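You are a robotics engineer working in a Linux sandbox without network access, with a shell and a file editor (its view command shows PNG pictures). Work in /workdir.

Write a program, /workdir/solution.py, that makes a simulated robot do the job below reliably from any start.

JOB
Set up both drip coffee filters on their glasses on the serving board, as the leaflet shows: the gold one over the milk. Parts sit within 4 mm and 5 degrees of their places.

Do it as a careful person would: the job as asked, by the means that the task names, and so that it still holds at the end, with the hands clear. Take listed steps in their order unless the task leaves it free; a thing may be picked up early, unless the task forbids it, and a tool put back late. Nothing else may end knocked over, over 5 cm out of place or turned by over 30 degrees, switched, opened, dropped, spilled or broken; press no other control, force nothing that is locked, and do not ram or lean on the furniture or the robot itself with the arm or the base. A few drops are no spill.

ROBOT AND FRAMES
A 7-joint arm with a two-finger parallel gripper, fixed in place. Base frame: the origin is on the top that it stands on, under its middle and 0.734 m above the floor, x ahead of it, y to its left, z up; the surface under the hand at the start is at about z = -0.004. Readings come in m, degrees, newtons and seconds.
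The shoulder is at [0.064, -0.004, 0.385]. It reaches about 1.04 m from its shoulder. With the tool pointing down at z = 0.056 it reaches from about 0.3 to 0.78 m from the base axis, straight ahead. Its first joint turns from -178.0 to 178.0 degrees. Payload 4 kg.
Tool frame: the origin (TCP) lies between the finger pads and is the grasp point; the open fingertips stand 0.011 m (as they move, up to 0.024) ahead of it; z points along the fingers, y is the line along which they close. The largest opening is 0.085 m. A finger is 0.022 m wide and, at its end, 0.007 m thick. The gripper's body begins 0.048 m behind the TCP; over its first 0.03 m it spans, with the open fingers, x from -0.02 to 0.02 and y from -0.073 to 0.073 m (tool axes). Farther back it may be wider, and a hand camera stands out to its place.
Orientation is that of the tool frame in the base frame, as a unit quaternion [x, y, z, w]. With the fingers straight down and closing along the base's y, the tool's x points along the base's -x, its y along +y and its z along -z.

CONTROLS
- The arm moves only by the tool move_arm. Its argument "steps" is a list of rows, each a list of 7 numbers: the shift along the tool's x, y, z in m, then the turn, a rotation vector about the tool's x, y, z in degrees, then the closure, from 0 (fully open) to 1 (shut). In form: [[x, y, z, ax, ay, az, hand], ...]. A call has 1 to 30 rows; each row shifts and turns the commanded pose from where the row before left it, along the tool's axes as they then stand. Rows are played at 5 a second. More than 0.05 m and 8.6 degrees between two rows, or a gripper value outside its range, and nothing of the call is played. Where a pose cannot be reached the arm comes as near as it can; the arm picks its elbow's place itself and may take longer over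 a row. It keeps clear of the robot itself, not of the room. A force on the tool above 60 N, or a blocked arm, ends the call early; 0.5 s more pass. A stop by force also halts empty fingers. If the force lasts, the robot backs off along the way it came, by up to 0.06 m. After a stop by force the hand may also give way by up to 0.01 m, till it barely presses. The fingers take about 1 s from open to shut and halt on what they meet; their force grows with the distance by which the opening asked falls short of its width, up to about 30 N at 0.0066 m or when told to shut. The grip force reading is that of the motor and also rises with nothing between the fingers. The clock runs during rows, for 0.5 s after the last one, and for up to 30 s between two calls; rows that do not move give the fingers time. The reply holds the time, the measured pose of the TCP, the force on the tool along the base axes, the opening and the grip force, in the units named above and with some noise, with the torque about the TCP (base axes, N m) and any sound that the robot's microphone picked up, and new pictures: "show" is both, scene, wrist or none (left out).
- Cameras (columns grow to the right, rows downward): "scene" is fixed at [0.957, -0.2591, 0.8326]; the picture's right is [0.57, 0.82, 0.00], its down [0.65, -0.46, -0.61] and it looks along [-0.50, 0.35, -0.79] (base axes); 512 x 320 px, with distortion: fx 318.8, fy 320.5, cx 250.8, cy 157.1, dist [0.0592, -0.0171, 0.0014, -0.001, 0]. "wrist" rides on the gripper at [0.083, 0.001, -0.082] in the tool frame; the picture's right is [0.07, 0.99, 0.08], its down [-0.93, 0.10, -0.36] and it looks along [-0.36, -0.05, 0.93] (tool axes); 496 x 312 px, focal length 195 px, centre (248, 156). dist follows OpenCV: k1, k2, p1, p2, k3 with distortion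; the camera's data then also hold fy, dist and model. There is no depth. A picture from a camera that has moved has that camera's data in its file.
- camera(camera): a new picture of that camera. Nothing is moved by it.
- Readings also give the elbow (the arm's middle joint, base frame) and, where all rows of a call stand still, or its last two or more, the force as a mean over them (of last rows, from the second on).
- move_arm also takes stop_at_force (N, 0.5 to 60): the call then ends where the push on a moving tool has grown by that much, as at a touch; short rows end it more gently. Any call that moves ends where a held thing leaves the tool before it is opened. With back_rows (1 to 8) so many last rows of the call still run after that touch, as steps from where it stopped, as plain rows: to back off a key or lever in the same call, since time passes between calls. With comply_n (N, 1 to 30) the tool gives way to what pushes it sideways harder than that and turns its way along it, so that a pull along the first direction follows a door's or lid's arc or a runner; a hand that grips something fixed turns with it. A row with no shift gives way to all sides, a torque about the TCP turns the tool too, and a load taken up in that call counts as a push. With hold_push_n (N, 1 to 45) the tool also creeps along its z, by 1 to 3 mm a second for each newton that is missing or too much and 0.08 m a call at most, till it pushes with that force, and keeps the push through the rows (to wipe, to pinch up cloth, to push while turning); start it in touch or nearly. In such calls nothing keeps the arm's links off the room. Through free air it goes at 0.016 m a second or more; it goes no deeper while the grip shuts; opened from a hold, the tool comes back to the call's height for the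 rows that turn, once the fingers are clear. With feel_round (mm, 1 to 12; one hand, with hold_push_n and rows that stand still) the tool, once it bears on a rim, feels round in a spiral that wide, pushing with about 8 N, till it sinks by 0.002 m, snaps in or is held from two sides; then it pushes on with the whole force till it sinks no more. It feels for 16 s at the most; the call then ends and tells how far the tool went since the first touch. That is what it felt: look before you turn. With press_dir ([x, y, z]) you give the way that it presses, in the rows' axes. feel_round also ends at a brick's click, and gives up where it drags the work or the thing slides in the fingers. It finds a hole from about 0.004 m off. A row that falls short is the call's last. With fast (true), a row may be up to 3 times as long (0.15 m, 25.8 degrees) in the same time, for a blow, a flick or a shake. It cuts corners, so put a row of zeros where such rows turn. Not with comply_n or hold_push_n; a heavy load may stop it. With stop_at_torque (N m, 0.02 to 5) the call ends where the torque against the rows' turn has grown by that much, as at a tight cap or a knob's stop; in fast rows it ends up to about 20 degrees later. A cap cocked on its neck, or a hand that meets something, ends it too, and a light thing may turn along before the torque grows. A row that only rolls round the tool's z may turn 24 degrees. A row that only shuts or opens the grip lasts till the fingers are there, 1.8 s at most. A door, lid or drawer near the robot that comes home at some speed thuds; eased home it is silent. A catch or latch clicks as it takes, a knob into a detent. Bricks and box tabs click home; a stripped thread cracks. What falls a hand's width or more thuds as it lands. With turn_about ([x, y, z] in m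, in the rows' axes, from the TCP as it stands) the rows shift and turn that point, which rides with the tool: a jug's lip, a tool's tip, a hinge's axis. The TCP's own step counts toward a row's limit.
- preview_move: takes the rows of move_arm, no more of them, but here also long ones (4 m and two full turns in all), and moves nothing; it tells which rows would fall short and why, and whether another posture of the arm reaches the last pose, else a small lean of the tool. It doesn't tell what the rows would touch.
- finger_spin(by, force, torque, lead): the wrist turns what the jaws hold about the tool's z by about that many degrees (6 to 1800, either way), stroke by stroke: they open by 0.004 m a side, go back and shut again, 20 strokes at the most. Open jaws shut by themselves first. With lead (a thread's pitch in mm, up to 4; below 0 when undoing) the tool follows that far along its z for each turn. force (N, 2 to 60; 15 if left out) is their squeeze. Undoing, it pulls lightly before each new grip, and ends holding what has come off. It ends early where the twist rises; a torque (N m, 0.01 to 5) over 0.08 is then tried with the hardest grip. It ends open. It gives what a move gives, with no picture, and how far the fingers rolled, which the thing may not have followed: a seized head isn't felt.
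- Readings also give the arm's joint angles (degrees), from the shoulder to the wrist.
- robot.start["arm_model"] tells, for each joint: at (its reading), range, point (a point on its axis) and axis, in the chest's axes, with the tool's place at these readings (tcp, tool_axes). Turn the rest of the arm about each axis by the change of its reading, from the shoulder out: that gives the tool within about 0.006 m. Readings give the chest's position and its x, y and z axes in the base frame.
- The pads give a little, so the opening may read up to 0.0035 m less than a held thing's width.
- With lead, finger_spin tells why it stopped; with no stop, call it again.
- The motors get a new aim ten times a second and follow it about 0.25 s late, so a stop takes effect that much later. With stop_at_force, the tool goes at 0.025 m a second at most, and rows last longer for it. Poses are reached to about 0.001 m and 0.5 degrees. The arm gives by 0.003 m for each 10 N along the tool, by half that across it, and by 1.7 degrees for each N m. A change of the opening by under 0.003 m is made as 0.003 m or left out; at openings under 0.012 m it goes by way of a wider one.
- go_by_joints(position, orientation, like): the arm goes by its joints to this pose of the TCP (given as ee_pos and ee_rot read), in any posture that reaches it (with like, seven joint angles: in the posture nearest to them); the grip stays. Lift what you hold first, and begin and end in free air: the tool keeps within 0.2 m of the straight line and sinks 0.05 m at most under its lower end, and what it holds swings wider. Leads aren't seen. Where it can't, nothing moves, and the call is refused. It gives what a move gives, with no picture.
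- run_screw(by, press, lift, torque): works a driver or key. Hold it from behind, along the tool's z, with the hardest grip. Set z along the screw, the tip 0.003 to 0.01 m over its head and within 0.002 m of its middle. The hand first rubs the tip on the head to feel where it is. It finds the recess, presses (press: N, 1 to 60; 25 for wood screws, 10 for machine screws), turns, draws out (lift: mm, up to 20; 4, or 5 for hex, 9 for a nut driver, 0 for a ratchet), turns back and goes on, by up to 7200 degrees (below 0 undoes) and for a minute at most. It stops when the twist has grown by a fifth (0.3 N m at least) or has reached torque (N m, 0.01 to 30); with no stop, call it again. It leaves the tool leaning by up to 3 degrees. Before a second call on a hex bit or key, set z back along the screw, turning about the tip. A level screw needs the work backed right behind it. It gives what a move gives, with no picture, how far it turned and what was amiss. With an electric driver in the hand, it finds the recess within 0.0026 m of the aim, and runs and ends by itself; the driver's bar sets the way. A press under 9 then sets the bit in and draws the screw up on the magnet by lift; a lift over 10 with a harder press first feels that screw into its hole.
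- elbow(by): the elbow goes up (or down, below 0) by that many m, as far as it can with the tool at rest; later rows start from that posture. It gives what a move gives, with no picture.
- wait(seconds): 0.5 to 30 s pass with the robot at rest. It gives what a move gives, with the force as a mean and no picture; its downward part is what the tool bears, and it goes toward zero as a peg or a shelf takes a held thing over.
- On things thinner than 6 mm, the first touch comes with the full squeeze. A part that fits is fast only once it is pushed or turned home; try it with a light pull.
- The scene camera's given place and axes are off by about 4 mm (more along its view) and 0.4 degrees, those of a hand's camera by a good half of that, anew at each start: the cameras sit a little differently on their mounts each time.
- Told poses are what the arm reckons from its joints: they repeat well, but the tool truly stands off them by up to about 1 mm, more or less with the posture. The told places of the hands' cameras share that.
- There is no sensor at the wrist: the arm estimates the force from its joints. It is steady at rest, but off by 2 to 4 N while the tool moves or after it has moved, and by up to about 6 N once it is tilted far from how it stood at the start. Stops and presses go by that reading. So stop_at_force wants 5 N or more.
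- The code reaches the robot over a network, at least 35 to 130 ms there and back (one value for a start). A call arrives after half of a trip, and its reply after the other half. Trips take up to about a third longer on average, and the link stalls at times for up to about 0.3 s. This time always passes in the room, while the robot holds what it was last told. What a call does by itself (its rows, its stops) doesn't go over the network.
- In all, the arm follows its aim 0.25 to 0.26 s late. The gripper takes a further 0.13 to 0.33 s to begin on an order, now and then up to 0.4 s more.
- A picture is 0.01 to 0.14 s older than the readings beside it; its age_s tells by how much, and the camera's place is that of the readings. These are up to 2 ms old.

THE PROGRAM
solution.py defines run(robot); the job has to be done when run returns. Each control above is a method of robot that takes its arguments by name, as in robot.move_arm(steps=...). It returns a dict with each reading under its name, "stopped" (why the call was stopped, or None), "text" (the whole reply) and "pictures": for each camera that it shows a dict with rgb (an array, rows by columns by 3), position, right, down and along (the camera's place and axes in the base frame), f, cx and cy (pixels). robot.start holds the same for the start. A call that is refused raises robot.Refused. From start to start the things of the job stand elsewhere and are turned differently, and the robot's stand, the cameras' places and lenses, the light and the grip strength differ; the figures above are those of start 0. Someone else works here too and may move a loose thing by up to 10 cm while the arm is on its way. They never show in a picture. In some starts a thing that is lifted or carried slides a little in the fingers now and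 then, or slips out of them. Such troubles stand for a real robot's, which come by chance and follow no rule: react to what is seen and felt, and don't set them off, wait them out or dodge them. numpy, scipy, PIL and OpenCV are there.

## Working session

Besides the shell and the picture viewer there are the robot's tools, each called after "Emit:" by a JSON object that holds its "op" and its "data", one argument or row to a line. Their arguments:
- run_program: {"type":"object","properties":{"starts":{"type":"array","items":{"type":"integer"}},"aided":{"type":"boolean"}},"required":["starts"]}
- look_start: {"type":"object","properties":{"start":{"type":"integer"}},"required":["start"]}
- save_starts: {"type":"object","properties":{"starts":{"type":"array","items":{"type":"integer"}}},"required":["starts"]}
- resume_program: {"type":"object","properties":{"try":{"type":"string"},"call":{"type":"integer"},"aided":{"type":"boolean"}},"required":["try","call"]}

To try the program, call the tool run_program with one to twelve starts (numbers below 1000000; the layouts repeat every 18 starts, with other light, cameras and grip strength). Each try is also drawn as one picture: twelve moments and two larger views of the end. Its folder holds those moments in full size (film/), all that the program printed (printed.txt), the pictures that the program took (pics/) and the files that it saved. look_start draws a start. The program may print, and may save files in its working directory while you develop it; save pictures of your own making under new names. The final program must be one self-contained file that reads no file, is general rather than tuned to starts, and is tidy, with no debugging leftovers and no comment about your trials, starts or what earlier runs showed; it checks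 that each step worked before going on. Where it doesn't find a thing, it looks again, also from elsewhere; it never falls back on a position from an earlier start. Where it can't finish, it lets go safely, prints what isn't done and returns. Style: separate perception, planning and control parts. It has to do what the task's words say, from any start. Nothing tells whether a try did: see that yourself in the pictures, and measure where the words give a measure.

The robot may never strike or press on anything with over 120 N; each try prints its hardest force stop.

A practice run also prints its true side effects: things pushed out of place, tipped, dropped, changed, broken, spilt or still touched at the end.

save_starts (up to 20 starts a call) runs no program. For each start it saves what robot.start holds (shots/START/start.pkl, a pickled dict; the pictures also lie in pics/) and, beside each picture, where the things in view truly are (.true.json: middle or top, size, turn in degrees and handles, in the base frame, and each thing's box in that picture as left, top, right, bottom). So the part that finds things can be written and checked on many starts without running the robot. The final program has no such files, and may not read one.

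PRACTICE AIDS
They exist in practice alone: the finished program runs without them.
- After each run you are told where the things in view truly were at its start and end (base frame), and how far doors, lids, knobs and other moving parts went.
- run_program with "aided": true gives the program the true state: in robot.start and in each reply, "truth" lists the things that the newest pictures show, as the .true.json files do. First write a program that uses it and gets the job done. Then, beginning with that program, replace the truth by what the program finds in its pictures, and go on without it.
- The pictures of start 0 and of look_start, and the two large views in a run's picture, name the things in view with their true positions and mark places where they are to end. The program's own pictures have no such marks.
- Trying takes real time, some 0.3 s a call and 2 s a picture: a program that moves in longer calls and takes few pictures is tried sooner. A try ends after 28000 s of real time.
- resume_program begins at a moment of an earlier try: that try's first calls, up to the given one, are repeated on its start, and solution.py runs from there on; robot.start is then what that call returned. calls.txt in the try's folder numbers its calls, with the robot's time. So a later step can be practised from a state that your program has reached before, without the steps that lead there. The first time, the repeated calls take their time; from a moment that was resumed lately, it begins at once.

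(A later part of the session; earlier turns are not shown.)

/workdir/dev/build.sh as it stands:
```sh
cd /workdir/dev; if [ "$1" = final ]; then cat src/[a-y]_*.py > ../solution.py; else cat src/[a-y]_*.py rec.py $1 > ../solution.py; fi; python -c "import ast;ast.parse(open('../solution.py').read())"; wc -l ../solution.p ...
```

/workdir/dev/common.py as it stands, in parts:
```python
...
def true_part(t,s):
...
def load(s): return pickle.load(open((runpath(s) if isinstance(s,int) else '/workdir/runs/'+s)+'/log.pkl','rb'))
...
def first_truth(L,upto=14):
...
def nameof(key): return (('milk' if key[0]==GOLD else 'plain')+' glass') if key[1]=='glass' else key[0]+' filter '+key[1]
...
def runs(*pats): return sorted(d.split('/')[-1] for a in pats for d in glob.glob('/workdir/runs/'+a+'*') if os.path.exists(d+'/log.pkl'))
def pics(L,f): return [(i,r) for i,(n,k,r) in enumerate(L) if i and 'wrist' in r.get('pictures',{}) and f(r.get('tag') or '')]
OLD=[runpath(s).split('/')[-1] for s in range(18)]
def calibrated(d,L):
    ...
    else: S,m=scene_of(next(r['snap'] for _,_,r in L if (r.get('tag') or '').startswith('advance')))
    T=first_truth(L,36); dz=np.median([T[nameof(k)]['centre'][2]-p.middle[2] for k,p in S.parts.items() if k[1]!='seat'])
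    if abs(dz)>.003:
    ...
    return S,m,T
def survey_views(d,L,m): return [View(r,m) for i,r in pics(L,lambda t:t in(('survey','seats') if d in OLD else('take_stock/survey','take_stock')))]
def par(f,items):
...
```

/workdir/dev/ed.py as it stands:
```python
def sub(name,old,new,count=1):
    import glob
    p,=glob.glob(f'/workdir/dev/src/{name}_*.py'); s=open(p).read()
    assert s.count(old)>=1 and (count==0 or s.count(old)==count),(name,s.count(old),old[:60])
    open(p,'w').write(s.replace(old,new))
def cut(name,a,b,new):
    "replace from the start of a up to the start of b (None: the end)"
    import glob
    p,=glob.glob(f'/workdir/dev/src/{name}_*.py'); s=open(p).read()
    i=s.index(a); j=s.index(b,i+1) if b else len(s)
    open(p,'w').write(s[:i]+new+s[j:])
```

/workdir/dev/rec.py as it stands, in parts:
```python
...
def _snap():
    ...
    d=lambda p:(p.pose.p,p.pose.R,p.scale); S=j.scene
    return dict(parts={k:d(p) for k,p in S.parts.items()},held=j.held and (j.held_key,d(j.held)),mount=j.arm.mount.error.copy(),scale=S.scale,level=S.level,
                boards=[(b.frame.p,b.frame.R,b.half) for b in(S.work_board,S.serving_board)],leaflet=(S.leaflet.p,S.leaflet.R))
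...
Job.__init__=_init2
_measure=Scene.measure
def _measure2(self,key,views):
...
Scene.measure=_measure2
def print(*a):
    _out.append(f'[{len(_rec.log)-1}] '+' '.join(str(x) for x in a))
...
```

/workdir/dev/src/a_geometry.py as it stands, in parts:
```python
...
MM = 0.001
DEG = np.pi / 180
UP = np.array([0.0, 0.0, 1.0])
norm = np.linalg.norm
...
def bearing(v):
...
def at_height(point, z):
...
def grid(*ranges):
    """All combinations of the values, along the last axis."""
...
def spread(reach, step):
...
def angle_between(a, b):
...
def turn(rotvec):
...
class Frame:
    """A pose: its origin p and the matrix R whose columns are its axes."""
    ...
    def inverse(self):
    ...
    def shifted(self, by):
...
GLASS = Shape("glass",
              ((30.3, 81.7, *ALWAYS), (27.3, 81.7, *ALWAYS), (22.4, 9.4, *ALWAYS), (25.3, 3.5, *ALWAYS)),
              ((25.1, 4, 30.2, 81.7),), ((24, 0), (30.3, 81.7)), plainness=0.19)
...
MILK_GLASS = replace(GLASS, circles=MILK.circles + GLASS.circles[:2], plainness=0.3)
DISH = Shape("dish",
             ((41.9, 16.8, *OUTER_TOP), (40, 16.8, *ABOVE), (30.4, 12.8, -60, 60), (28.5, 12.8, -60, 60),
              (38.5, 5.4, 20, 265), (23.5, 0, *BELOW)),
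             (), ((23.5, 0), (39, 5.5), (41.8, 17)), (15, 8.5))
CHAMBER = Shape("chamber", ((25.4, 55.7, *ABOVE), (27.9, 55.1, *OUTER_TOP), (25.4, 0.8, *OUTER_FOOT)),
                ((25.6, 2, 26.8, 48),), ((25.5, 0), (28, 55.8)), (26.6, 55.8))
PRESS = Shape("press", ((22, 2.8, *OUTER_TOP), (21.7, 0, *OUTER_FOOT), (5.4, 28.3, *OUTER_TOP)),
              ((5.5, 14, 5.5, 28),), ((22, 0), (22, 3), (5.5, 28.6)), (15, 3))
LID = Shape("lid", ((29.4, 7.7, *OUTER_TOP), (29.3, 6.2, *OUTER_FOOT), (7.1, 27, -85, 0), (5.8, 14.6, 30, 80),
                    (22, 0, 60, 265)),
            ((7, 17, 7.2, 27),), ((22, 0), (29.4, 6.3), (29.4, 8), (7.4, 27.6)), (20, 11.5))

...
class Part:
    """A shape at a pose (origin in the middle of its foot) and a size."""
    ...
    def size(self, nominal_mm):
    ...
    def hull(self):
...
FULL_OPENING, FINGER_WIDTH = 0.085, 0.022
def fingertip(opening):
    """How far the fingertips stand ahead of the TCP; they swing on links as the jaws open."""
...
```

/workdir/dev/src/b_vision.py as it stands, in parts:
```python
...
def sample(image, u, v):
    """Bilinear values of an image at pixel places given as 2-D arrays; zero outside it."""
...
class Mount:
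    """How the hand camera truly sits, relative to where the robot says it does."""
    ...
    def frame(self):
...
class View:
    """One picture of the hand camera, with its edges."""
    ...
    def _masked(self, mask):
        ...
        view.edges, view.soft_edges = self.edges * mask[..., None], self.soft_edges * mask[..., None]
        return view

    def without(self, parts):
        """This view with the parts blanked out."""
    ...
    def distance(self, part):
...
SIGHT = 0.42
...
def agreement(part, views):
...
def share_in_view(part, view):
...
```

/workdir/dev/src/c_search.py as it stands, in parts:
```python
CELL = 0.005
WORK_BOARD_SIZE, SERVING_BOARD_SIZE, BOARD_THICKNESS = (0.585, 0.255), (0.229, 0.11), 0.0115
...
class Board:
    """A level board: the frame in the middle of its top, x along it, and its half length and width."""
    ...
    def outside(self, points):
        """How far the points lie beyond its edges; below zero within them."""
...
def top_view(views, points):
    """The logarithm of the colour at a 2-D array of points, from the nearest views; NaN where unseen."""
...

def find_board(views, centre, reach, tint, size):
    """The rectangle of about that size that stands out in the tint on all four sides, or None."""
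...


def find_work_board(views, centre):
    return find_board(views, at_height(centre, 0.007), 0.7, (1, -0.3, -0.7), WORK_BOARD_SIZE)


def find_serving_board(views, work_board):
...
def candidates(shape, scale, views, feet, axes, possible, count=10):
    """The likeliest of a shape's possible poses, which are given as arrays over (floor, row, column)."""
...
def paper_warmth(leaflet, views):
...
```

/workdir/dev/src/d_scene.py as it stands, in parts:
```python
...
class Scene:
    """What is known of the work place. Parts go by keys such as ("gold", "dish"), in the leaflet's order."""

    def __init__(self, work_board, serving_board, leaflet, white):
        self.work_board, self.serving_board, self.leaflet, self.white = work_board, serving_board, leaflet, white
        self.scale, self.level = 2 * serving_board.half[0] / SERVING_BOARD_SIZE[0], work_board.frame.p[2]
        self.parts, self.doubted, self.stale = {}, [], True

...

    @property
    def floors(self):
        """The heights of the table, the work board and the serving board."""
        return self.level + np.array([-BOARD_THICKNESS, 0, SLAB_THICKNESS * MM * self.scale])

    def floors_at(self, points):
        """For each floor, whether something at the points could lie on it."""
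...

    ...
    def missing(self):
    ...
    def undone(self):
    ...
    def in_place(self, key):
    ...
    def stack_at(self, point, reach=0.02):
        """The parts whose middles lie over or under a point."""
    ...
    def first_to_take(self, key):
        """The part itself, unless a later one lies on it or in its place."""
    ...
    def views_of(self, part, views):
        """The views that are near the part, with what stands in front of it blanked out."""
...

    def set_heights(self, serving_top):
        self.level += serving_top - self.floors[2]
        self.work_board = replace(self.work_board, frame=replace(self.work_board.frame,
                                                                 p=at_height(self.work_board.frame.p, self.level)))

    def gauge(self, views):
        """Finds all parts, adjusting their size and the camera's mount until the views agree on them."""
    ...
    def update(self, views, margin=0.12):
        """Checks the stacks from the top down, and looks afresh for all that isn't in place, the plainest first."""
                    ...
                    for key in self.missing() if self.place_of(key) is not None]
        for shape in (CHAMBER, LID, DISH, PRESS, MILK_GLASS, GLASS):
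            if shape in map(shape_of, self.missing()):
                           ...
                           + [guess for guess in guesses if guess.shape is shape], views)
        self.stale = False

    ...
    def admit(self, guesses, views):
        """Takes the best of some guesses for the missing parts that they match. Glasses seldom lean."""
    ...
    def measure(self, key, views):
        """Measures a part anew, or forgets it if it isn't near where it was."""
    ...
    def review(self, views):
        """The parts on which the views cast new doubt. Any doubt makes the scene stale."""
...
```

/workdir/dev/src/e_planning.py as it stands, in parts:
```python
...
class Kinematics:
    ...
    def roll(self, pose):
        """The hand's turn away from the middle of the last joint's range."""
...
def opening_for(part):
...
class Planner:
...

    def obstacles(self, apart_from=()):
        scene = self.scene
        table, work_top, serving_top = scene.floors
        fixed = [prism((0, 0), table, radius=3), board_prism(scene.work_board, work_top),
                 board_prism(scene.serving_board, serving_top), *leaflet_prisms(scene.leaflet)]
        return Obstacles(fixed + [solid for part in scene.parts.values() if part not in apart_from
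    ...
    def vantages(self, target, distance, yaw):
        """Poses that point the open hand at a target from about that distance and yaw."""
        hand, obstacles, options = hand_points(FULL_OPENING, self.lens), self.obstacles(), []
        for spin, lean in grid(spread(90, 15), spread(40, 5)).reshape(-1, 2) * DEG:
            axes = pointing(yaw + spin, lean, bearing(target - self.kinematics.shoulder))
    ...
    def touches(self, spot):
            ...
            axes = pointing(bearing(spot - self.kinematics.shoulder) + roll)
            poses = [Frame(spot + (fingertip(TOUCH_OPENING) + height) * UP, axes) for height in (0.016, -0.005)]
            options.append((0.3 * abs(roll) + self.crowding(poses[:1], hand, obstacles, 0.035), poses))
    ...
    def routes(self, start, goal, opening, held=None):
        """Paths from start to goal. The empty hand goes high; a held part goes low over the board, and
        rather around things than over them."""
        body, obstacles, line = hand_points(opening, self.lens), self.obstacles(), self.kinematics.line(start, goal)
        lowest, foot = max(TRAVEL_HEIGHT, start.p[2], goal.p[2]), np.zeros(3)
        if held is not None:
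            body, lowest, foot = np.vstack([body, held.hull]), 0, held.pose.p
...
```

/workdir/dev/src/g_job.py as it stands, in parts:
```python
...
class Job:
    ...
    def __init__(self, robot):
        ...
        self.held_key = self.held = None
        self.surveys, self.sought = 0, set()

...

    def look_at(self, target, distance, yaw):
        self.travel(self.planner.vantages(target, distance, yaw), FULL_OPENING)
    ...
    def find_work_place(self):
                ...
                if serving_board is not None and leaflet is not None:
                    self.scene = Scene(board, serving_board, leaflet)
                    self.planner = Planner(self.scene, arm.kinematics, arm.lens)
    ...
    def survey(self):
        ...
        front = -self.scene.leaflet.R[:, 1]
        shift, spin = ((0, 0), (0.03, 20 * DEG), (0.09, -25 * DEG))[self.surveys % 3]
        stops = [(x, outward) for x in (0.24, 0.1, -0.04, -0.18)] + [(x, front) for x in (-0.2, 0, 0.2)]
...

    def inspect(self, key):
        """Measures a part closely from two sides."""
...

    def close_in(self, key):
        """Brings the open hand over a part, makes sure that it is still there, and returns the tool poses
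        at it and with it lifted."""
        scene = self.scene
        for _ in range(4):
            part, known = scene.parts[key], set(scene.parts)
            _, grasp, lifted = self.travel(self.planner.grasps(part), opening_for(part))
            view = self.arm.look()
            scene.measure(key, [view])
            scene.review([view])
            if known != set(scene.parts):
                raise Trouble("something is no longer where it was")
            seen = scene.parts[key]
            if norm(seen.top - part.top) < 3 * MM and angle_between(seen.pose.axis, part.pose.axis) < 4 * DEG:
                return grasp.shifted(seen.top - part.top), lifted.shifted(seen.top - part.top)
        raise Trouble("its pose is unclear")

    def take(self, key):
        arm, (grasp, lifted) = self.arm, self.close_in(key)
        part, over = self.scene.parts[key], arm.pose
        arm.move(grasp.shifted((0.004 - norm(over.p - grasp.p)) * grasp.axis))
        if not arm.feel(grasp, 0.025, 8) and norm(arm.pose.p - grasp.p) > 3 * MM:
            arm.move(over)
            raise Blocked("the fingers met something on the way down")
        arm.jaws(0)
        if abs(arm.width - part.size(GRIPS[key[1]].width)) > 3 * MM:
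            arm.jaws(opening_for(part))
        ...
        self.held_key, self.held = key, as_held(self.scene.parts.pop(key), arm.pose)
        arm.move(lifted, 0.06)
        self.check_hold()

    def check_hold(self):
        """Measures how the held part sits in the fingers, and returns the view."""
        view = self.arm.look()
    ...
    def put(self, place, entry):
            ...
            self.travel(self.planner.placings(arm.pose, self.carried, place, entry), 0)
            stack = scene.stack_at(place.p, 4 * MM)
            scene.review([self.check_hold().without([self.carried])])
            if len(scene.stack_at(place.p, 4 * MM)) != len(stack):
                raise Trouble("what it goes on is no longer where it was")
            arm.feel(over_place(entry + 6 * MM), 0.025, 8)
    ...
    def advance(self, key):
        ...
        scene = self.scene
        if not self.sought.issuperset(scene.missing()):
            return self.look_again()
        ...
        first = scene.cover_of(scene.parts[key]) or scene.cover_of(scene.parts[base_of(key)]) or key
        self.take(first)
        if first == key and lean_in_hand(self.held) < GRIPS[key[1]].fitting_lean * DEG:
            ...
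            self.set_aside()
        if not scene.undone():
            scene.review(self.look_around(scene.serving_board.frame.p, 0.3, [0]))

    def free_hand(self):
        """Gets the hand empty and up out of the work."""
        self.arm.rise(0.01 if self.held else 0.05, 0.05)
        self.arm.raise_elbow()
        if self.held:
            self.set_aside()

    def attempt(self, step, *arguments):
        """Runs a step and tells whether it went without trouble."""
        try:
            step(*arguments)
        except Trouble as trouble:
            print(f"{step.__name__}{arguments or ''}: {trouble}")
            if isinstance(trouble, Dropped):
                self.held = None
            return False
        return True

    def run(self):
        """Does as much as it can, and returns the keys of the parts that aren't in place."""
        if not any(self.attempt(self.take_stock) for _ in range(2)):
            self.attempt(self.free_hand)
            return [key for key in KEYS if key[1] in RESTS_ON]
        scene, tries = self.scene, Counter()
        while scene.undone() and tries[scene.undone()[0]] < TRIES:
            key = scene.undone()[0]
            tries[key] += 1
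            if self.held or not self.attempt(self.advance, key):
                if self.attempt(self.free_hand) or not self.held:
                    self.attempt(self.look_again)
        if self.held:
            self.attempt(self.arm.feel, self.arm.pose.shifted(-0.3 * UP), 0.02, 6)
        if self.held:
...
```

```bash
cd /workdir/dev; cat > t.py <<'E'
from common import *
np.set_printoptions(precision=2)
for d in runs('011','012'):
    L=load(d); S,m,T=calibrated(d,L); V=survey_views(d,L,m); B=T['coffee work board']; o=[]
    b=S.work_board.frame; out=b.R[:,0]*np.sign(b.R[:,0]@(b.p-[.064,0,0])); fr=-S.leaflet.R[:,1]
    for k in LOOSE_PARTS:
        p=true_part(T[nameof(k)],S.scale); sh=np.array([share_in_view(p,v) for v in V]); ds=np.array([v.distance(p) for v in V])
        o.append((round(float(sh[ds<SIGHT].sum()),1),nameof(k),round(float(ds[sh>.6].min(initial=9)),2),round(float((p.middle-b.p)@out),2),round(float((p.middle-b.p)@fr),2)))
    print(d,B['size'][:2],S.work_board.half*2,((b.p-B['centre'])*1000)[:2].round(),b.p[:2],sorted(o)[:2])
for d in OLD:
    L=load(d); S,m,T=calibrated(d,L); b=S.work_board.frame; out=b.R[:,0]*np.sign(b.R[:,0]@(b.p-[.064,0,0])); fr=-S.leaflet.R[:,1]
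    X=np.array([[(p.middle-b.p)@out,(p.middle-b.p)@fr] for p in S.parts.values()]); print(d,T['coffee work board']['size'][:2],S.work_board.half*2,b.p[:2],round(bearing(out)/DEG),X.min(0),X.max(0))
E
timeout 300 python t.py
```

```text
011_start0 [0.555, 0.241] [0.56 0.24] [-1.  1.] [0.48 0.12] [(3.8, 'silver filter dish', 0.31, 0.25, 0.14), (4.3, 'milk glass', 0.26, 0.15, -0.08)]
011_start8 [0.577, 0.257] [0.58 0.26] [-2.  4.] [0.28 0.45] [(2.0, 'gold filter press', 0.36, -0.28, -0.13), (4.9, 'gold filter dish', 0.28, 0.24, 0.07)]
012_start1 [0.557, 0.245] [0.66 0.24] [51. -5.] [0.48 0.12] [(4.2, 'silver filter dish', 0.29, 0.22, 0.04), (4.6, 'gold filter chamber', 0.29, -0.19, -0.02)]
012_start2 [0.614, 0.263] [0.61 0.27] [-1.  3.] [0.43 0.23] [(2.0, 'silver filter dish', 0.3, 0.29, 0.15), (4.0, 'plain glass', 0.27, -0.15, -0.1)]
012_start21 [0.566, 0.251] [0.56 0.25] [ 0. -1.] [0.41 0.25] [(2.9, 'silver filter dish', 0.32, 0.26, 0.12), (3.8, 'plain glass', 0.26, 0.13, -0.11)]
012_start22 [0.561, 0.246] [0.66 0.24] [55. -3.] [0.51 0.13] [(0.7, 'gold filter lid', 0.43, -0.34, -0.13), (4.0, 'silver filter chamber', 0.29, -0.17, -0.1)]
012_start23 [0.591, 0.253] [0.59 0.26] [-3.  5.] [0.53 0.07] [(4.1, 'gold filter dish', 0.28, 0.24, 0.09), (4.5, 'gold filter press', 0.28, -0.16, 0.07)]
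012_start24 [0.577, 0.247] [0.58 0.26] [-3.  4.] [ 0.41 -0.22] [(2.7, 'gold filter lid', 0.31, 0.29, -0.13), (4.4, 'plain glass', 0.28, -0.14, -0.11)]
012_start25 [0.555, 0.257] [0.56 0.27] [-6.  2.] [ 0.18 -0.43] [(3.0, 'gold filter lid', 0.34, -0.26, -0.13), (5.6, 'gold filter chamber', 0.26, 0.13, -0.08)]
012_start27 [0.583, 0.247] [0.58 0.25] [ 1. -0.] [0.47 0.27] [(2.5, 'gold filter lid', 0.34, -0.27, -0.09), (4.4, 'milk glass', 0.25, 0.13, -0.1)]
012_start28 [0.572, 0.256] [0.57 0.26] [ 3. -2.] [0.49 0.08] [(3.2, 'silver filter dish', 0.3, 0.25, 0.13), (4.4, 'gold filter chamber', 0.29, 0.14, -0.11)]
012_start29 [0.576, 0.248] [0.58 0.26] [ 3. -2.] [0.44 0.21] [(4.4, 'plain glass', 0.27, -0.16, -0.07), (4.4, 'silver filter lid', 0.33, -0.22, -0.12)]
012_start31 [0.568, 0.245] [0.66 0.24] [ 31. -30.] [ 0.47 -0.24] [(2.0, 'gold filter lid', 0.42, -0.33, -0.12), (4.3, 'plain glass', 0.3, -0.23, -0.1)]
008_start0 [0.555, 0.241] [0.56 0.24] [0.48 0.12] -2 [-0.25 -0.1 ] [0.25 0.15]
007_start1 [0.557, 0.245] [0.66 0.24] [0.48 0.12] -6 [-0.28 -0.1 ] [0.22 0.14]
007_start2 [0.614, 0.263] [0.61 0.27] [0.43 0.23] 2 [-0.27 -0.11] [0.29 0.16]
007_start3 [0.566, 0.251] [0.56 0.25] [0.41 0.25] 6 [-0.24 -0.12] [0.26 0.12]
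007_start4 [0.561, 0.246] [0.66 0.24] [0.5  0.13] -2 [-0.34 -0.13] [0.21 0.08]
007_start5 [0.591, 0.253] [0.59 0.24] [0.54 0.06] 44 [-0.23 -0.12] [0.25 0.16]
006_start6 [0.577, 0.247] [0.58 0.24] [ 0.41 -0.23] 6 [-0.24 -0.12] [0.29 0.08]
007_start7 [0.555, 0.257] [0.55 0.26] [ 0.19 -0.43] -92 [-0.26 -0.12] [0.23 0.08]
007_start8 [0.577, 0.257] [0.58 0.26] [0.28 0.44] 90 [-0.28 -0.12] [0.24 0.14]
007_start9 [0.583, 0.247] [0.58 0.25] [0.47 0.27] 4 [-0.27 -0.11] [0.24 0.14]
008_start10 [0.572, 0.256] [0.66 0.26] [0.53 0.08] -6 [-0.28 -0.11] [0.21 0.15]
008_start11 [0.576, 0.248] [0.58 0.26] [0.44 0.21] 4 [-0.22 -0.12] [0.26 0.15]
008_start12 [0.595, 0.25] [0.6  0.25] [0.47 0.17] 0 [-0.27 -0.11] [0.23 0.15]
008_start13 [0.568, 0.245] [0.66 0.24] [ 0.48 -0.25] -46 [-0.34 -0.13] [0.22 0.07]
006_start14 [0.618, 0.268] [0.62 0.27] [0.43 0.26] 2 [-0.26 -0.1 ] [0.26 0.12]
008_start15 [0.571, 0.26] [0.66 0.26] [0.55 0.16] 46 [-0.28 -0.12] [0.24 0.15]
008_start16 [0.598, 0.254] [0.6  0.25] [0.45 0.27] 6 [-0.27 -0.1 ] [0.25 0.14]
008_start17 [0.587, 0.259] [0.59 0.26] [0.46 0.23] -2 [-0.25 -0.1 ] [0.29 0.16]
```

```bash
cd /workdir/dev; cat > t.py <<'E'
from common import *
ims=[]
for d in ('012_start22','012_start31','008_start15'):
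    L=load(d); S,m,T=calibrated(d,L); O=[View(r,Mount()) for i,r in pics(L,lambda t:t=='over' or 'find_work_place' in t)]
    c=S.work_board.frame; P=c(grid(spread(.42,.002),spread(.25,.002),0)[:,:,0]); im=top_view(O,P)
    a=np.nan_to_num(np.exp(im)-8).clip(0,255).astype('u1'); h=S.work_board.half/.002
    cv2.rectangle(a,(int(125-h[1]),int(210-h[0])),(int(125+h[1]),int(210+h[0])),(255,0,0))
    ims+=[a,np.dstack([np.nan_to_num(128+100*im@(1,-.3,-.7)).clip(0,255).astype('u1')]*3)]
cv2.imwrite('/workdir/my/t.png',np.hstack(ims)[...,::-1])
E
timeout 100 python t.py
```

```text
(no output)
```

View /workdir/my/t.png

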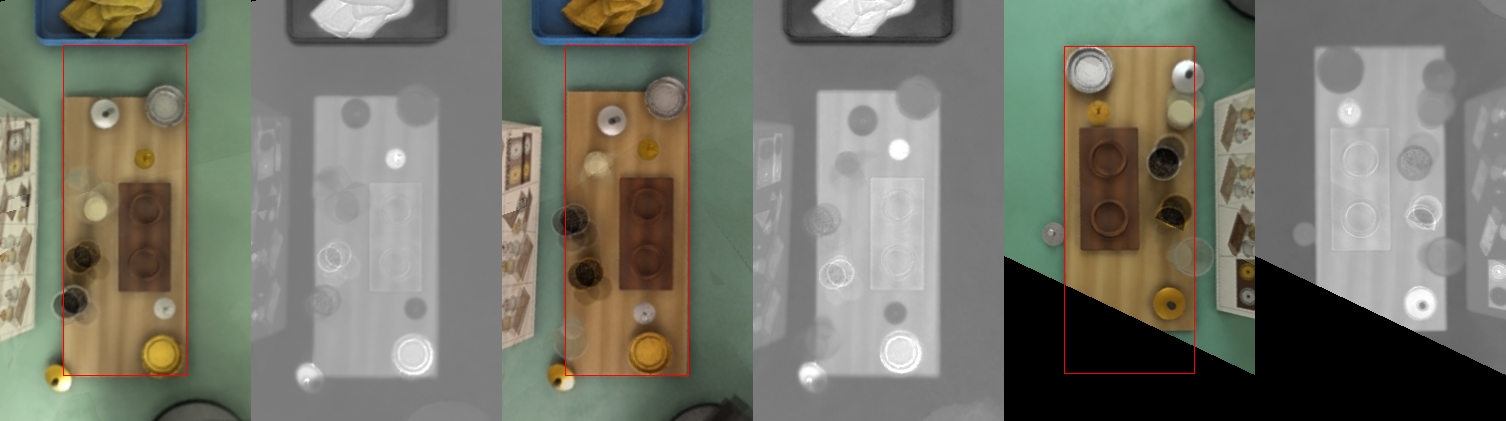

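```bash
cd /workdir/dev; cat > t.py <<'E'
from ed import *
cut('c','def find_board(','def find_work_board(','''def best_rectangle(image, centre, plane, size):
    """The rectangle of about that size that is brighter than its surroundings on all four sides, or None."""
    slope = np.nan_to_num(np.dstack(np.gradient(ndimage.gaussian_filter(image, 0.8, radius=1))))
    slope = (slope / (norm(slope, axis=2, keepdims=True) + 0.1)).astype(np.float32)
    halves = [np.arange(round(0.44 * length / CELL), round(0.56 * length / CELL) + 1) for length in size]
    best, board = 0.3, None
    for yaw in np.arange(0, 180, 2) * DEG:
        axes = turn(yaw * UP)
        cells = plane @ axes.T / CELL + len(plane) // 2
        turned, sides = sample(slope, cells[..., 1], cells[..., 0]) @ axes[:2, :2].astype(np.float32), []
        for axis in (0, 1):
            lines = ndimage.uniform_filter1d(turned[..., axis], int(0.85 * size[1 - axis] / CELL), 1 - axis)
            sides += [np.array([np.roll(sign * lines, sign * half, axis) for half in halves[axis]]) for sign in (1, -1)]
        score = np.prod([side.max(0).clip(0) for side in sides], 0) ** 0.25
        i, j = np.unravel_index(score.argmax(), score.shape)
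        if score[i, j] > best:
            ends = CELL * np.array([[half[side[:, i, j].argmax()] for side in pair]
                                    for half, pair in zip(halves, (sides[:2], sides[2:]))])
            middle = plane[i, j] + np.r_[ends @ [-0.5, 0.5], 0]
            best, board = score[i, j], Board(Frame(centre + axes @ middle, axes), ends.mean(1))
    return board


def find_board(views, centre, reach, tint, size):
    """A board that stands out in the tint, or None. A second pass leaves out the edges of its duller neighbours."""
    plane = grid(spread(reach, CELL), spread(reach, CELL), 0)[:, :, 0]
    image = top_view(views, centre + plane) @ tint
    board = best_rectangle(image, centre, plane, size)
    if board is None:
        return None
    around = np.nanmedian(image[abs(board.outside(centre + plane) - 0.015) < 0.01])
    return best_rectangle(image.clip(around), centre, plane, size)


''')
E
python t.py; cat > t.py <<'E'
from common import *
np.set_printoptions(precision=0)
def one(d):
    L=load(d); S,m,T=calibrated(d,L); O=[View(r,Mount()) for i,r in pics(L,lambda t:t=='over' or 'find_work_place' in t)]
    if d in OLD: O+=survey_views(d,L,Mount())[:7]
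    t=time.time(); B=find_work_board(O,np.array(T['serving board']['centre'])+[.05,.03,0]); t=time.time()-t; C=find_serving_board(O,B); o=[]
    for b,n in((B,'coffee work board'),(C,'serving board')):
        o+=[(b.frame.p-T[n]['centre'])[:2]*1000,(2*b.half-T[n]['size'][:2])*1000,round((bearing(b.frame.R[:,0])/DEG-T[n]['yaw']+90)%180-90)]
    print(d,*o,round(t,1),flush=True); return d,(B.frame.p,B.frame.R,B.half)
pickle.dump(dict(par(one,OLD+runs('011','012'))),open('old/boards.pkl','wb'))
E
timeout 400 python t.py
```

```text
008_start0 [ 1. -0.] [-0. -1.] 1 [3. 2.] [1. 1.] 3 0.8
007_start1 [3. 0.] [3. 0.] 0 [ 4. -0.] [8. 1.] 0 0.9
007_start3 [1. 3.] [-1. -1.] -1 [-1.  1.] [12.  1.] -1 0.9
007_start2 [3. 3.] [1. 7.] 0 [5. 1.] [6. 0.] -2 1.0
007_start4 [ 2. -1.] [4. 4.] 0 [ 4. -1.] [8. 1.] 0 0.9
007_start5 [-1. -0.] [-6. -8.] 1 [2. 4.] [ 7. -6.] 1 1.0
007_start7 [-1. -0.] [-0.  3.] 1 [-1. -2.] [ 5. -3.] 3 0.8
006_start6 [-2.  0.] [ 3. -2.] 0 [-1. -0.] [ 9. -0.] -2 1.0
007_start8 [-1.  0.] [3. 3.] -1 [2. 5.] [5. 3.] -1 0.9
007_start9 [-0.  3.] [2. 3.] -1 [4. 2.] [6. 3.] -1 1.0
008_start10 [ 0. -2.] [ 3. -1.] -1 [ 0. -2.] [ 6. -2.] 1 1.0
008_start11 [ 1. -2.] [4. 2.] 0 [ 5. -1.] [8. 7.] 0 1.0
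008_start12 [-3.  2.] [0. 0.] 0 [0. 0.] [ 4. -1.] 0 0.8
008_start13 [ 2. -3.] [2. 5.] 1 [ 2. -4.] [ 2. -2.] -1 0.9
008_start15 [1. 2.] [-1.  0.] -1 [ 3. -1.] [15. -2.] -1 0.9
006_start14 [1. 0.] [2. 2.] 1 [ 2. -1.] [ 6. -2.] 1 1.0
008_start17 [ 1. -3.] [-2.  1.] 1 [ 3. -3.] [6. 3.] 3 0.9
008_start16 [1. 3.] [-3.  1.] 0 [0. 2.] [7. 4.] 0 1.0
011_start0 [-2.  2.] [5. 4.] 1 [3. 1.] [ 1. -4.] -1 0.8
011_start8 [-1.  3.] [-2.  3.] -1 [-3.  5.] [0. 3.] -1 0.9
012_start1 [3. 0.] [3. 0.] 0 [4. 2.] [-2. -4.] 0 0.9
012_start2 [-2.  6.] [1. 2.] 0 [2. 3.] [1. 0.] -2 1.0
012_start21 [-2.  1.] [4. 4.] -1 [-2. -1.] [2. 1.] 1 0.9
012_start22 [4. 1.] [-1. -1.] 0 [3. 2.] [-2.  1.] 2 1.0
012_start23 [-4.  3.] [4. 2.] 1 [-3.  6.] [2. 4.] 1 1.0
012_start24 [0. 3.] [8. 3.] 0 [-1.  2.] [ 4. -0.] -2 0.9
012_start25 [-4.  2.] [5. 8.] 1 [-1.  0.] [5. 2.] 3 1.0
012_start27 [-0.  3.] [2. 3.] -1 [2. 4.] [ 1. -2.] -1 0.9
012_start28 [ 3. -2.] [-2. -1.] -1 [ 4. -3.] [ 1. -2.] -1 0.9
012_start29 [ 1. -2.] [4. 2.] 0 [ 5. -1.] [-2. -3.] 0 1.0
012_start31 [-1.  3.] [2. 0.] 0 [1. 2.] [ 2. -2.] -2 0.8
```

```bash
cd /workdir/dev; python - <<'E'
s=open('/workdir/dev/common.py').read()
s=s.replace("    T=first_truth(L,36); dz=","    _B=pickle.load(open('/workdir/dev/old/boards.pkl','rb'))\n    if d in _B: S.work_board=Board(Frame(at_height(_B[d][0],S.level),_B[d][1]),_B[d][2])\n    T=first_truth(L,36); dz=")
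open('/workdir/dev/common.py','w').write(s)
E
cat > t.py <<'E'
from common import *
np.set_printoptions(precision=1)
plans={'now':[(x,0,0) for x in(.24,.1,-.04,-.18)]+[(x,0,1) for x in(-.2,0,.2)],
'nine':[(x,0,0) for x in(.28,.15,.02,-.11,-.24)]+[(x,0,1) for x in(-.27,-.09,.09,.27)],
'nine b':[(x,0,0) for x in(.28,.15,.02,-.11,-.24)]+[(x,-.04,1) for x in(-.27,-.09,.09,.27)],
'nine c':[(x,0,0) for x in(.27,.13,-.01,-.15,-.29)]+[(x,y,1) for x,y in((-.25,-.05),(-.09,-.02),(.09,0),(.25,.02))],
}
def one(d):
    L=load(d); S,m,T=calibrated(d,L); a=Arm(type('R',(),dict(start=L[0][2]))); S.parts={}; P=Planner(S,a.kinematics,a.lens); v0=View(L[0][2],Mount()); rel=v0.tool.inverse()@v0.told
    b=S.work_board.frame; out=b.R[:,0]*np.sign(b.R[:,0]@(b.p-[.064,0,0])); fr=-S.leaflet.R[:,1]; R={}
    for n,st in plans.items():
        V=[]
        for x,y,k in st:
            o=P.vantages(b.p+x*out+y*fr,.21,bearing([out,fr][k]))
            if not o: print(d,n,x,y,k,'none'); continue
            v=copy.copy(v0); v.told=o[0][0]@rel; V.append(v)
        G=[[Part(LID,Frame(b.p+x*out+y*fr)) for x in(-.29,-.22,-.1,0,.1,.22,.29)] for y in(-.13,-.07,0,.08,.15)]
        R[n]=np.array([[sum(share_in_view(p,v) for v in V if v.distance(p)<SIGHT-.015) for p in row] for row in G])
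    return R
R=par(one,OLD)
for n in plans: print(n); print(np.hstack([np.min([r[n] for r in R],0),np.median([r[n] for r in R],0)]))
E
timeout 500 python t.py
```

```text
now
[[1.6 2.  3.4 3.9 3.4 2.5 1.9 1.7 2.3 3.8 4.5 4.  3.  2. ]
 [2.  4.  4.  5.  4.3 3.6 2.  2.  4.  5.  5.2 4.8 4.  2. ]
 [2.  4.  5.  5.  4.3 3.6 2.  2.  4.  5.  5.3 5.  4.  2.1]
 [2.  3.9 4.  4.4 4.4 3.8 2.  3.  4.  5.  5.2 4.9 4.  3. ]
 [0.9 1.6 2.4 2.3 2.1 2.  1.1 1.5 2.5 3.2 3.9 3.7 3.3 1.8]]
nine
[[2.  3.  3.8 4.1 4.  3.3 2.3 3.2 3.2 5.  4.3 4.7 3.6 3.3]
 [3.8 3.8 5.3 5.  6.  3.9 3.3 4.  4.  5.8 6.  6.  4.  3.8]
 [4.  4.  5.2 6.  6.  4.  3.3 4.  4.  5.8 7.  6.  4.  3.8]
 [3.9 4.  4.8 5.2 5.8 4.  3.4 4.  4.  5.8 6.5 6.  4.  3.8]
 [1.6 2.1 2.5 2.6 2.5 2.4 1.6 2.5 3.1 3.9 4.3 4.  3.5 3.2]]
nine b
[[2.6 3.3 4.8 4.3 4.9 3.7 3.2 3.3 3.6 5.3 5.2 5.3 4.  3.7]
 [4.  4.  5.3 5.  6.  4.  3.3 4.  4.  5.8 6.9 6.  4.  3.8]
 [4.  4.  5.2 5.6 6.  4.  3.3 4.  4.  5.8 6.7 6.  4.  3.8]
 [3.6 3.2 3.8 4.7 4.9 3.3 2.4 4.  4.  5.2 5.8 5.8 4.  3.8]
 [1.  1.5 1.9 2.  2.  2.  1.4 1.5 2.  2.6 2.5 2.3 2.2 2. ]]
nine c
[[2.7 3.6 3.9 3.8 4.  3.3 2.  3.5 3.7 4.9 5.  4.5 3.6 3. ]
 [4.  4.  5.  4.7 5.7 3.9 3.  4.  4.  5.  5.9 5.9 4.  3.4]
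 [4.  4.  4.6 5.5 5.8 4.  3.  4.  5.  5.  6.5 6.  4.  3.4]
 [3.8 3.3 3.9 5.2 5.4 4.  3.1 4.  4.  4.6 5.9 6.  4.  3.4]
 [1.3 2.  2.  2.5 2.8 2.6 1.5 1.9 2.4 3.1 3.9 4.  3.6 3.2]]
```

```bash
cd /workdir/dev; cat > t.py <<'E'
from ed import *
# scene: the level is the work board's own height
sub('d','''        self.scale, self.level = 2 * serving_board.half[0] / SERVING_BOARD_SIZE[0], work_board.frame.p[2]
''','''        self.scale = 2 * serving_board.half[0] / SERVING_BOARD_SIZE[0]
''')
sub('d','''    @property
    def floors(self):''','''    @property
    def level(self):
        return self.work_board.frame.p[2]

    @property
    def floors(self):''')
cut('d','    def set_heights(','    def gauge(','''    def set_heights(self, serving_top):
        self.work_board = Board(self.work_board.frame.shifted((serving_top - self.floors[2]) * UP), self.work_board.half)

''')
sub('e','''    def obstacles(self, apart_from=()):
        scene = self.scene
        table, work_top, serving_top = scene.floors
        fixed = [prism((0, 0), table, radius=3), board_prism(scene.work_board, work_top),
''','''    def obstacles(self, apart_from=(), unsure=False):
        """All that is in the way. With unsure, something as tall as a glass could stand anywhere."""
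        scene = self.scene
        table, work_top, serving_top = scene.floors
        ground = work_top + GLASS.hull[-1][1] * MM if unsure else table
        fixed = [prism((0, 0), ground, radius=3), board_prism(scene.work_board, work_top),
''')
sub('e','''        hand, obstacles, options = hand_points(FULL_OPENING, self.lens), self.obstacles(), []
''','''        hand, obstacles, options = hand_points(FULL_OPENING, self.lens), self.obstacles(unsure=self.scene.stale), []
''')
sub('e','''        """Paths from start to goal. The empty hand goes high; a held part goes low over the board, and
        rather around things than over them."""
        body, obstacles, line = hand_points(opening, self.lens), self.obstacles(), self.kinematics.line(start, goal)
''','''        """Paths from start to goal. The empty hand goes high; a held part goes low over the board, and
        rather around things than over them, as long as all the others are accounted for."""
        obstacles = self.obstacles(unsure=self.scene.stale or len(self.scene.missing()) > 1)
        body, line = hand_points(opening, self.lens), self.kinematics.line(start, goal)
''')
sub('e',"for height in (0.016, -0.005)]","for height in (0.022, -0.005)]")
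cut('g','        self.surveys, self.sought','    def look_at(','''        self.surveys = 0

    # ---------------------------------------------------------------- moving and looking

    def travel(self, options, opening):
        """Goes to the first of the planner's options that the arm can follow through, and returns it.
        The hand feels its way where it comes down among the things."""
        arm = self.arm
        arm.jaws(min(opening, arm.opening))
        for goal, *then in options[:8] + options[8:100:4]:
            for *way, end in self.planner.routes(arm.pose, goal, arm.width, self.held)[:1]:
                if arm.can_follow([*way, end], [goal, *then]):
                    sinks = end.p[2] < min(TRAVEL_HEIGHT, way[-1].p[2]) - 0.01
                    arm.follow(way if sinks else [*way, end], CARRY_SPEED if self.held else TRAVEL_SPEED)
                    arm.jaws(opening)
                    if sinks and not arm.feel(end, 0.025, 10):
                        raise Blocked("the hand met something as it came down")
                    return goal, *then
        raise Blocked("there is no way for the hand")

''')
sub('g',"Scene(board, serving_board, leaflet)","Scene(board, serving_board, leaflet, paper_warmth(leaflet, views))")
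cut('g','        shift, spin = ((0, 0)','    def inspect(','''        shift, spin = ((0, 0), (0.02, 15 * DEG), (0.09, -20 * DEG))[self.surveys % 3]
        stops = [(x, outward) for x in np.linspace(0.28, -0.24, 5)] + [(x, front) for x in np.linspace(-0.27, 0.27, 4)]
        self.surveys += 1
        views = [self.look_at(board.p + x * outward + shift * front, SURVEY_DISTANCE, bearing(side) + spin)
                 for x, side in stops]
        return views + self.look_around(self.scene.serving_board.frame.p, 0.115, (110, 0, -110))

    def feel_level(self):
        """Finds the boards' heights by light touches between the two rings, until two touches agree.
        Returns the spot that was touched."""
        arm, scene, heights = self.arm, self.scene, []
        views = self.look_around(scene.serving_board.frame.p, 0.15, [0])
        scene.serving_board = find_serving_board(views, scene.work_board) or scene.serving_board
        self.travel(self.planner.touches(scene.serving_board.frame.p), TOUCH_OPENING)
        for _ in range(5):
            if arm.feel(arm.pose.shifted(-0.045 * UP), 0.005, 6):
                break
            heights.append(arm.pose.p[2] - fingertip(TOUCH_OPENING))
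            arm.rise(0.005)
            if len(heights) > 1 and abs(heights[-1] - heights[-2]) < MM:
                scene.set_heights(np.mean(heights[-2:]))
                return arm.pose.p
        raise Trouble("the serving board could not be felt")

    def take_stock(self):
        self.find_work_place()
        scene, touched = self.scene, self.feel_level()
        scene.gauge(self.survey())
        if not all(map(scene.in_place, SEATS)) or scene.stack_at(touched, 0.044):
            raise Trouble("the serving board's rings were not found on both sides of the touch")
        for _ in range(2):
            if scene.missing():
                self.look_again()

    def look_again(self):
        self.scene.update(self.survey())

''')
cut('g','    def close_in(','        arm.jaws(0)\n','''    def close_in(self, key):
        """Brings the open hand over a part, makes sure that it is still there, and returns the tool poses
        at it and with it lifted."""
        scene = self.scene
        for _ in range(4):
            part = scene.parts[key]
            _, grasp, lifted = self.travel(self.planner.grasps(part), opening_for(part))
            view = self.arm.look()
            scene.measure(key, [view])
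            scene.review([view])
            if scene.stale:
                raise Trouble("something is no longer where it was")
            seen = scene.parts[key]
            if norm(seen.top - part.top) < 3 * MM and angle_between(seen.pose.axis, part.pose.axis) < 4 * DEG:
                return grasp.shifted(seen.top - part.top), lifted.shifted(seen.top - part.top)
        raise Trouble("its pose is unclear")

    def take(self, key):
        arm, (grasp, lifted) = self.arm, self.close_in(key)
        part, over = self.scene.parts[key], arm.pose
        if not arm.feel(grasp, 0.025, 8) and norm(arm.pose.p - grasp.p) > 3 * MM:
            arm.move(over)
            raise Blocked("the fingers met something on the way down")
''')
sub('g','''        arm.move(lifted, 0.06)
        self.check_hold()
''','''        arm.move(lifted, 0.06)
        self.scene.review([self.check_hold()])
''')
sub('g','''        """Measures how the held part sits in the fingers, and returns the view."""''','''        """Measures how the held part sits in the fingers, and returns the view of what lies around it."""''')
sub('g','''        return view

    def put(''','''        return view.without([part])

    def put(''')
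sub('g','''            stack = scene.stack_at(place.p, 4 * MM)
            scene.review([self.check_hold().without([self.carried])])
            if len(scene.stack_at(place.p, 4 * MM)) != len(stack):
''','''            if set(scene.review([self.check_hold()])) & set(scene.stack_at(place.p)):
''')
cut('g','        if not self.sought.issuperset','        self.take(first)','''        if key not in scene.parts:
            raise Trouble("it was not found")
        first = scene.first_to_take(key)
''')
cut('g','''        if not scene.undone():
            scene.review(''','    def free_hand(','''        if not scene.undone():
            scene.review(self.look_around(scene.serving_board.frame.p, 0.3, [0]))
        if scene.stale:
            raise Trouble("something is not where it should be")

''')
cut('g','    def attempt(','''        if self.held:
            self.attempt(self.arm.feel''','''    def attempt(self, step, *arguments):
        """Runs a step and tells whether it went without trouble."""
        try:
            step(*arguments)
        except Trouble as trouble:
            print(f"{self.subject}: {trouble}")
            if isinstance(trouble, Dropped):
                self.held, self.scene.stale = None, True
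            return False
        return True

    def run(self):
        """Does as much as it can, and returns the keys of the parts that aren't in place."""
        if not any(self.attempt(self.take_stock) for _ in range(3)):
            self.attempt(self.free_hand)
            return LOOSE_PARTS
        scene, tries = self.scene, Counter()
        while scene.undone() and tries[scene.undone()[0]] < TRIES:
            key = scene.undone()[0]
            self.subject = " ".join(key)
            tries[key] += 1
            if self.held or not self.attempt(self.advance, key):
                if self.attempt(self.free_hand) or not self.held:
                    self.attempt(self.look_again)
''')
sub('g',"        self.surveys = 0\n",'        self.surveys, self.subject = 0, "work place"\n')
s=open('common.py').read(); open('common.py','w').write(s.replace("('take_stock/survey','take_stock')","('take_stock/survey','take_stock')"))
s=open('rec.py').read()
i=s.index('_measure=Scene.measure'); j=s.index('def print(')
s=s[:i]+'''_measure=Scene.measure; _review=Scene.review; _update=Scene.update; _measured=Scene.measured; _last=[None]; _ev={}
def _measured2(self,g,v): _last[0]=r=_measured(self,g,v); _ev[r[0]]=r[1]; return r
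Scene.measured=_measured2
def _measure2(self,key,views):
    old=self.parts[key]; _measure(self,key,views); new=self.parts.get(key); who=_sys._getframe(1).f_code.co_name; e=round(float(_last[0][1]),2)
    if new is None: print('  LOST',*key,who,e)
    elif e<1.3 or (who=='inspect' and not self.in_place(key)) or norm(new.top-old.top)>.003: print('  meas',*key,who,(new.middle-old.middle)*1000,'tilt',round(old.tilt/DEG,1),round(new.tilt/DEG,1),e)
Scene.measure=_measure2
def _review2(self,views):
    r=_review(self,views)
    for k,p in self.parts.items():
        if p in r: print('  doubt',*k,round(float(agreement(p,self.views_of(p,views))),2))
    return r
Scene.review=_review2
def _update2(self,views):
    old=dict(self.parts); _update(self,views)
    print('  update missing',self.missing(),'weak',[(' '.join(k),round(float(_ev[p]),2)) for k,p in self.parts.items() if _ev.get(p,9)<1.45],'moved',[(' '.join(k),round(norm(p.middle-old[k].middle)*1000)) for k,p in self.parts.items() if k in old and norm(p.middle-old[k].middle)>.003])
Scene.update=_update2
'''+s[j:]
s=s.replace("level=S.level,","level=S.level,white=S.white,")
open('rec.py','w').write(s)
E
python t.py; sh build.sh; (ulimit -v 3500000; timeout 570 python tgauge.py 012 007 > /tmp/g.txt 2>&1; cat /tmp/g.txt)
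```

```text
1567 ../solution.py
007_start1 2.10/0.96 2.25/1.68 2.04/0.85 2.02/0.72 1.83/0.74 1.90/1.08 first 0 miss [] 12 err 1.6 [] sc -1.0 -0.2 warm 0.37 -0.02 t34
007_start2 1.88/0.97 2.22/1.35 1.92/0.99 1.67/0.82 1.88/0.95 1.85/1.15 first 0 miss [] 12 err 0.7 [] sc 0.4 0.1 warm 0.51 -0.04 t36
007_start4 1.86/0.95 2.01/1.63 2.10/0.91 1.89/0.79 2.03/0.66 1.65/1.16 first 0 miss [] 12 err 0.6 [] sc 1.3 -0.3 warm 0.51 -0.02 t36
007_start3 1.95/0.85 2.40/1.45 2.02/0.82 2.01/1.05 1.56/1.22 2.31/1.13 first 0 miss [] 12 err 1.2 [] sc 0.7 -0.0 warm 0.48 -0.01 t39
007_start5 1.93/0.84 2.12/1.42 1.89/0.88 1.95/0.67 1.90/1.08 1.99/1.02 first 0 miss [] 12 err 2.0 [] sc -1.4 -0.4 warm 0.44 -0.03 t37
007_start7 1.97/0.67 2.30/1.74 2.05/0.85 2.01/0.91 1.65/1.18 2.02/1.05 first 0 miss [] 12 err 1.4 [] sc -0.1 -0.3 warm 0.53 -0.02 t40
007_start8 1.94/0.78 2.32/1.70 1.99/0.84 1.18/0.70 1.75/1.13 1.94/1.12 first 0 miss [] 12 err 2.8 [] sc 2.0 -0.1 warm 0.54 -0.02 t38
007_start9 1.96/0.80 2.24/1.65 2.13/0.91 1.78/0.79 2.03/0.60 2.05/1.24 first 0 miss [] 12 err 0.9 [] sc 0.4 -0.0 warm 0.57 -0.02 t40
012_start1 2.02/0.99 2.08/1.36 2.00/0.84 1.93/0.72 1.97/0.66 1.88/1.29 first 0 miss [] 12 err 1.7 [] sc -1.0 -0.3 warm 0.38 -0.02 t39
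012_start2 1.91/1.18 2.28/1.40 1.83/0.92 1.66/0.75 1.79/1.02 1.87/1.13 first 0 miss [] 12 err 0.9 [] sc 0.4 -0.1 warm 0.48 -0.04 t37
012_start21 2.02/0.90 2.30/1.47 1.89/0.99 2.10/1.12 1.85/1.35 2.65/1.18 first 0 miss [] 12 err 1.1 [] sc 0.7 -0.3 warm 0.51 -0.01 t38
012_start22 1.75/0.90 1.44/1.50 2.23/1.06 1.99/0.79 2.10/0.77 2.00/1.05 first 1 miss [('gold', 'dish')] 11 err 214.0 [('gold', 'lid')] sc -1.0 -0.2 warm 0.42 -0.02 t34
012_start24 2.06/0.87 2.05/1.63 1.95/0.86 1.83/0.74 1.84/0.72 1.96/0.89 first 0 miss [] 12 err 1.5 [] sc 1.6 -0.1 warm 0.43 -0.04 t30
012_start23 2.14/0.90 2.29/1.72 1.98/0.80 1.95/1.01 2.18/1.45 2.67/1.19 first 0 miss [] 12 err 1.4 [] sc 0.8 0.0 warm 0.42 -0.04 t34
012_start25 1.88/0.73 2.23/1.41 1.85/0.87 1.98/1.12 1.70/1.18 2.10/1.15 first 0 miss [] 12 err 1.7 [] sc 2.2 -0.6 warm 0.68 -0.04 t34
012_start27 1.70/0.82 2.19/1.38 1.81/1.00 1.84/0.91 1.96/0.63 1.97/1.26 first 0 miss [] 12 err 1.5 [] sc 0.4 -0.4 warm 0.51 -0.01 t34
012_start28 2.02/1.00 2.48/1.77 2.13/1.01 2.08/0.88 1.93/1.42 2.57/1.23 first 0 miss [] 12 err 1.8 [] sc 0.3 -0.5 warm 0.54 -0.03 t34
012_start29 1.81/0.83 2.44/1.42 1.93/0.95 1.99/0.75 1.91/1.08 1.85/1.09 first 0 miss [] 12 err 2.3 [] sc -1.0 -0.4 warm 0.54 -0.01 t33
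012_start31 2.00/0.97 1.88/1.45 2.10/0.94 1.88/0.79 1.93/0.84 1.76/1.25 first 0 miss [] 12 err 1.0 [] sc 0.8 -0.3 warm 0.47 -0.03 t34
```

```bash
cd /workdir/dev; cat > t.py <<'E'
from ed import *
sub('a',"(41.8, 17)), (15, 8.5))","(41.8, 17)), (15, 8.5), plainness=0.36)")
sub('a',"(7.4, 27.6)), (20, 11.5))","(7.4, 27.6)), (20, 11.5), plainness=0.39)")
cut('d','        for shape in (CHAMBER, LID, DISH, PRESS','        self.stale = False','''        for group in ([CHAMBER], [DISH, LID], [PRESS], [MILK_GLASS], [GLASS]):
            shapes, stances = [shape for shape in group if shape in map(shape_of, self.missing())], self.stances(margin)
            self.admit([guess for guess in guesses if guess.shape in shapes]
                       + [guess for shape in shapes for guess in candidates(shape, self.scale, views, *stances)], views)
''')
E
python t.py; sh build.sh
```

```text
1567 ../solution.py
```

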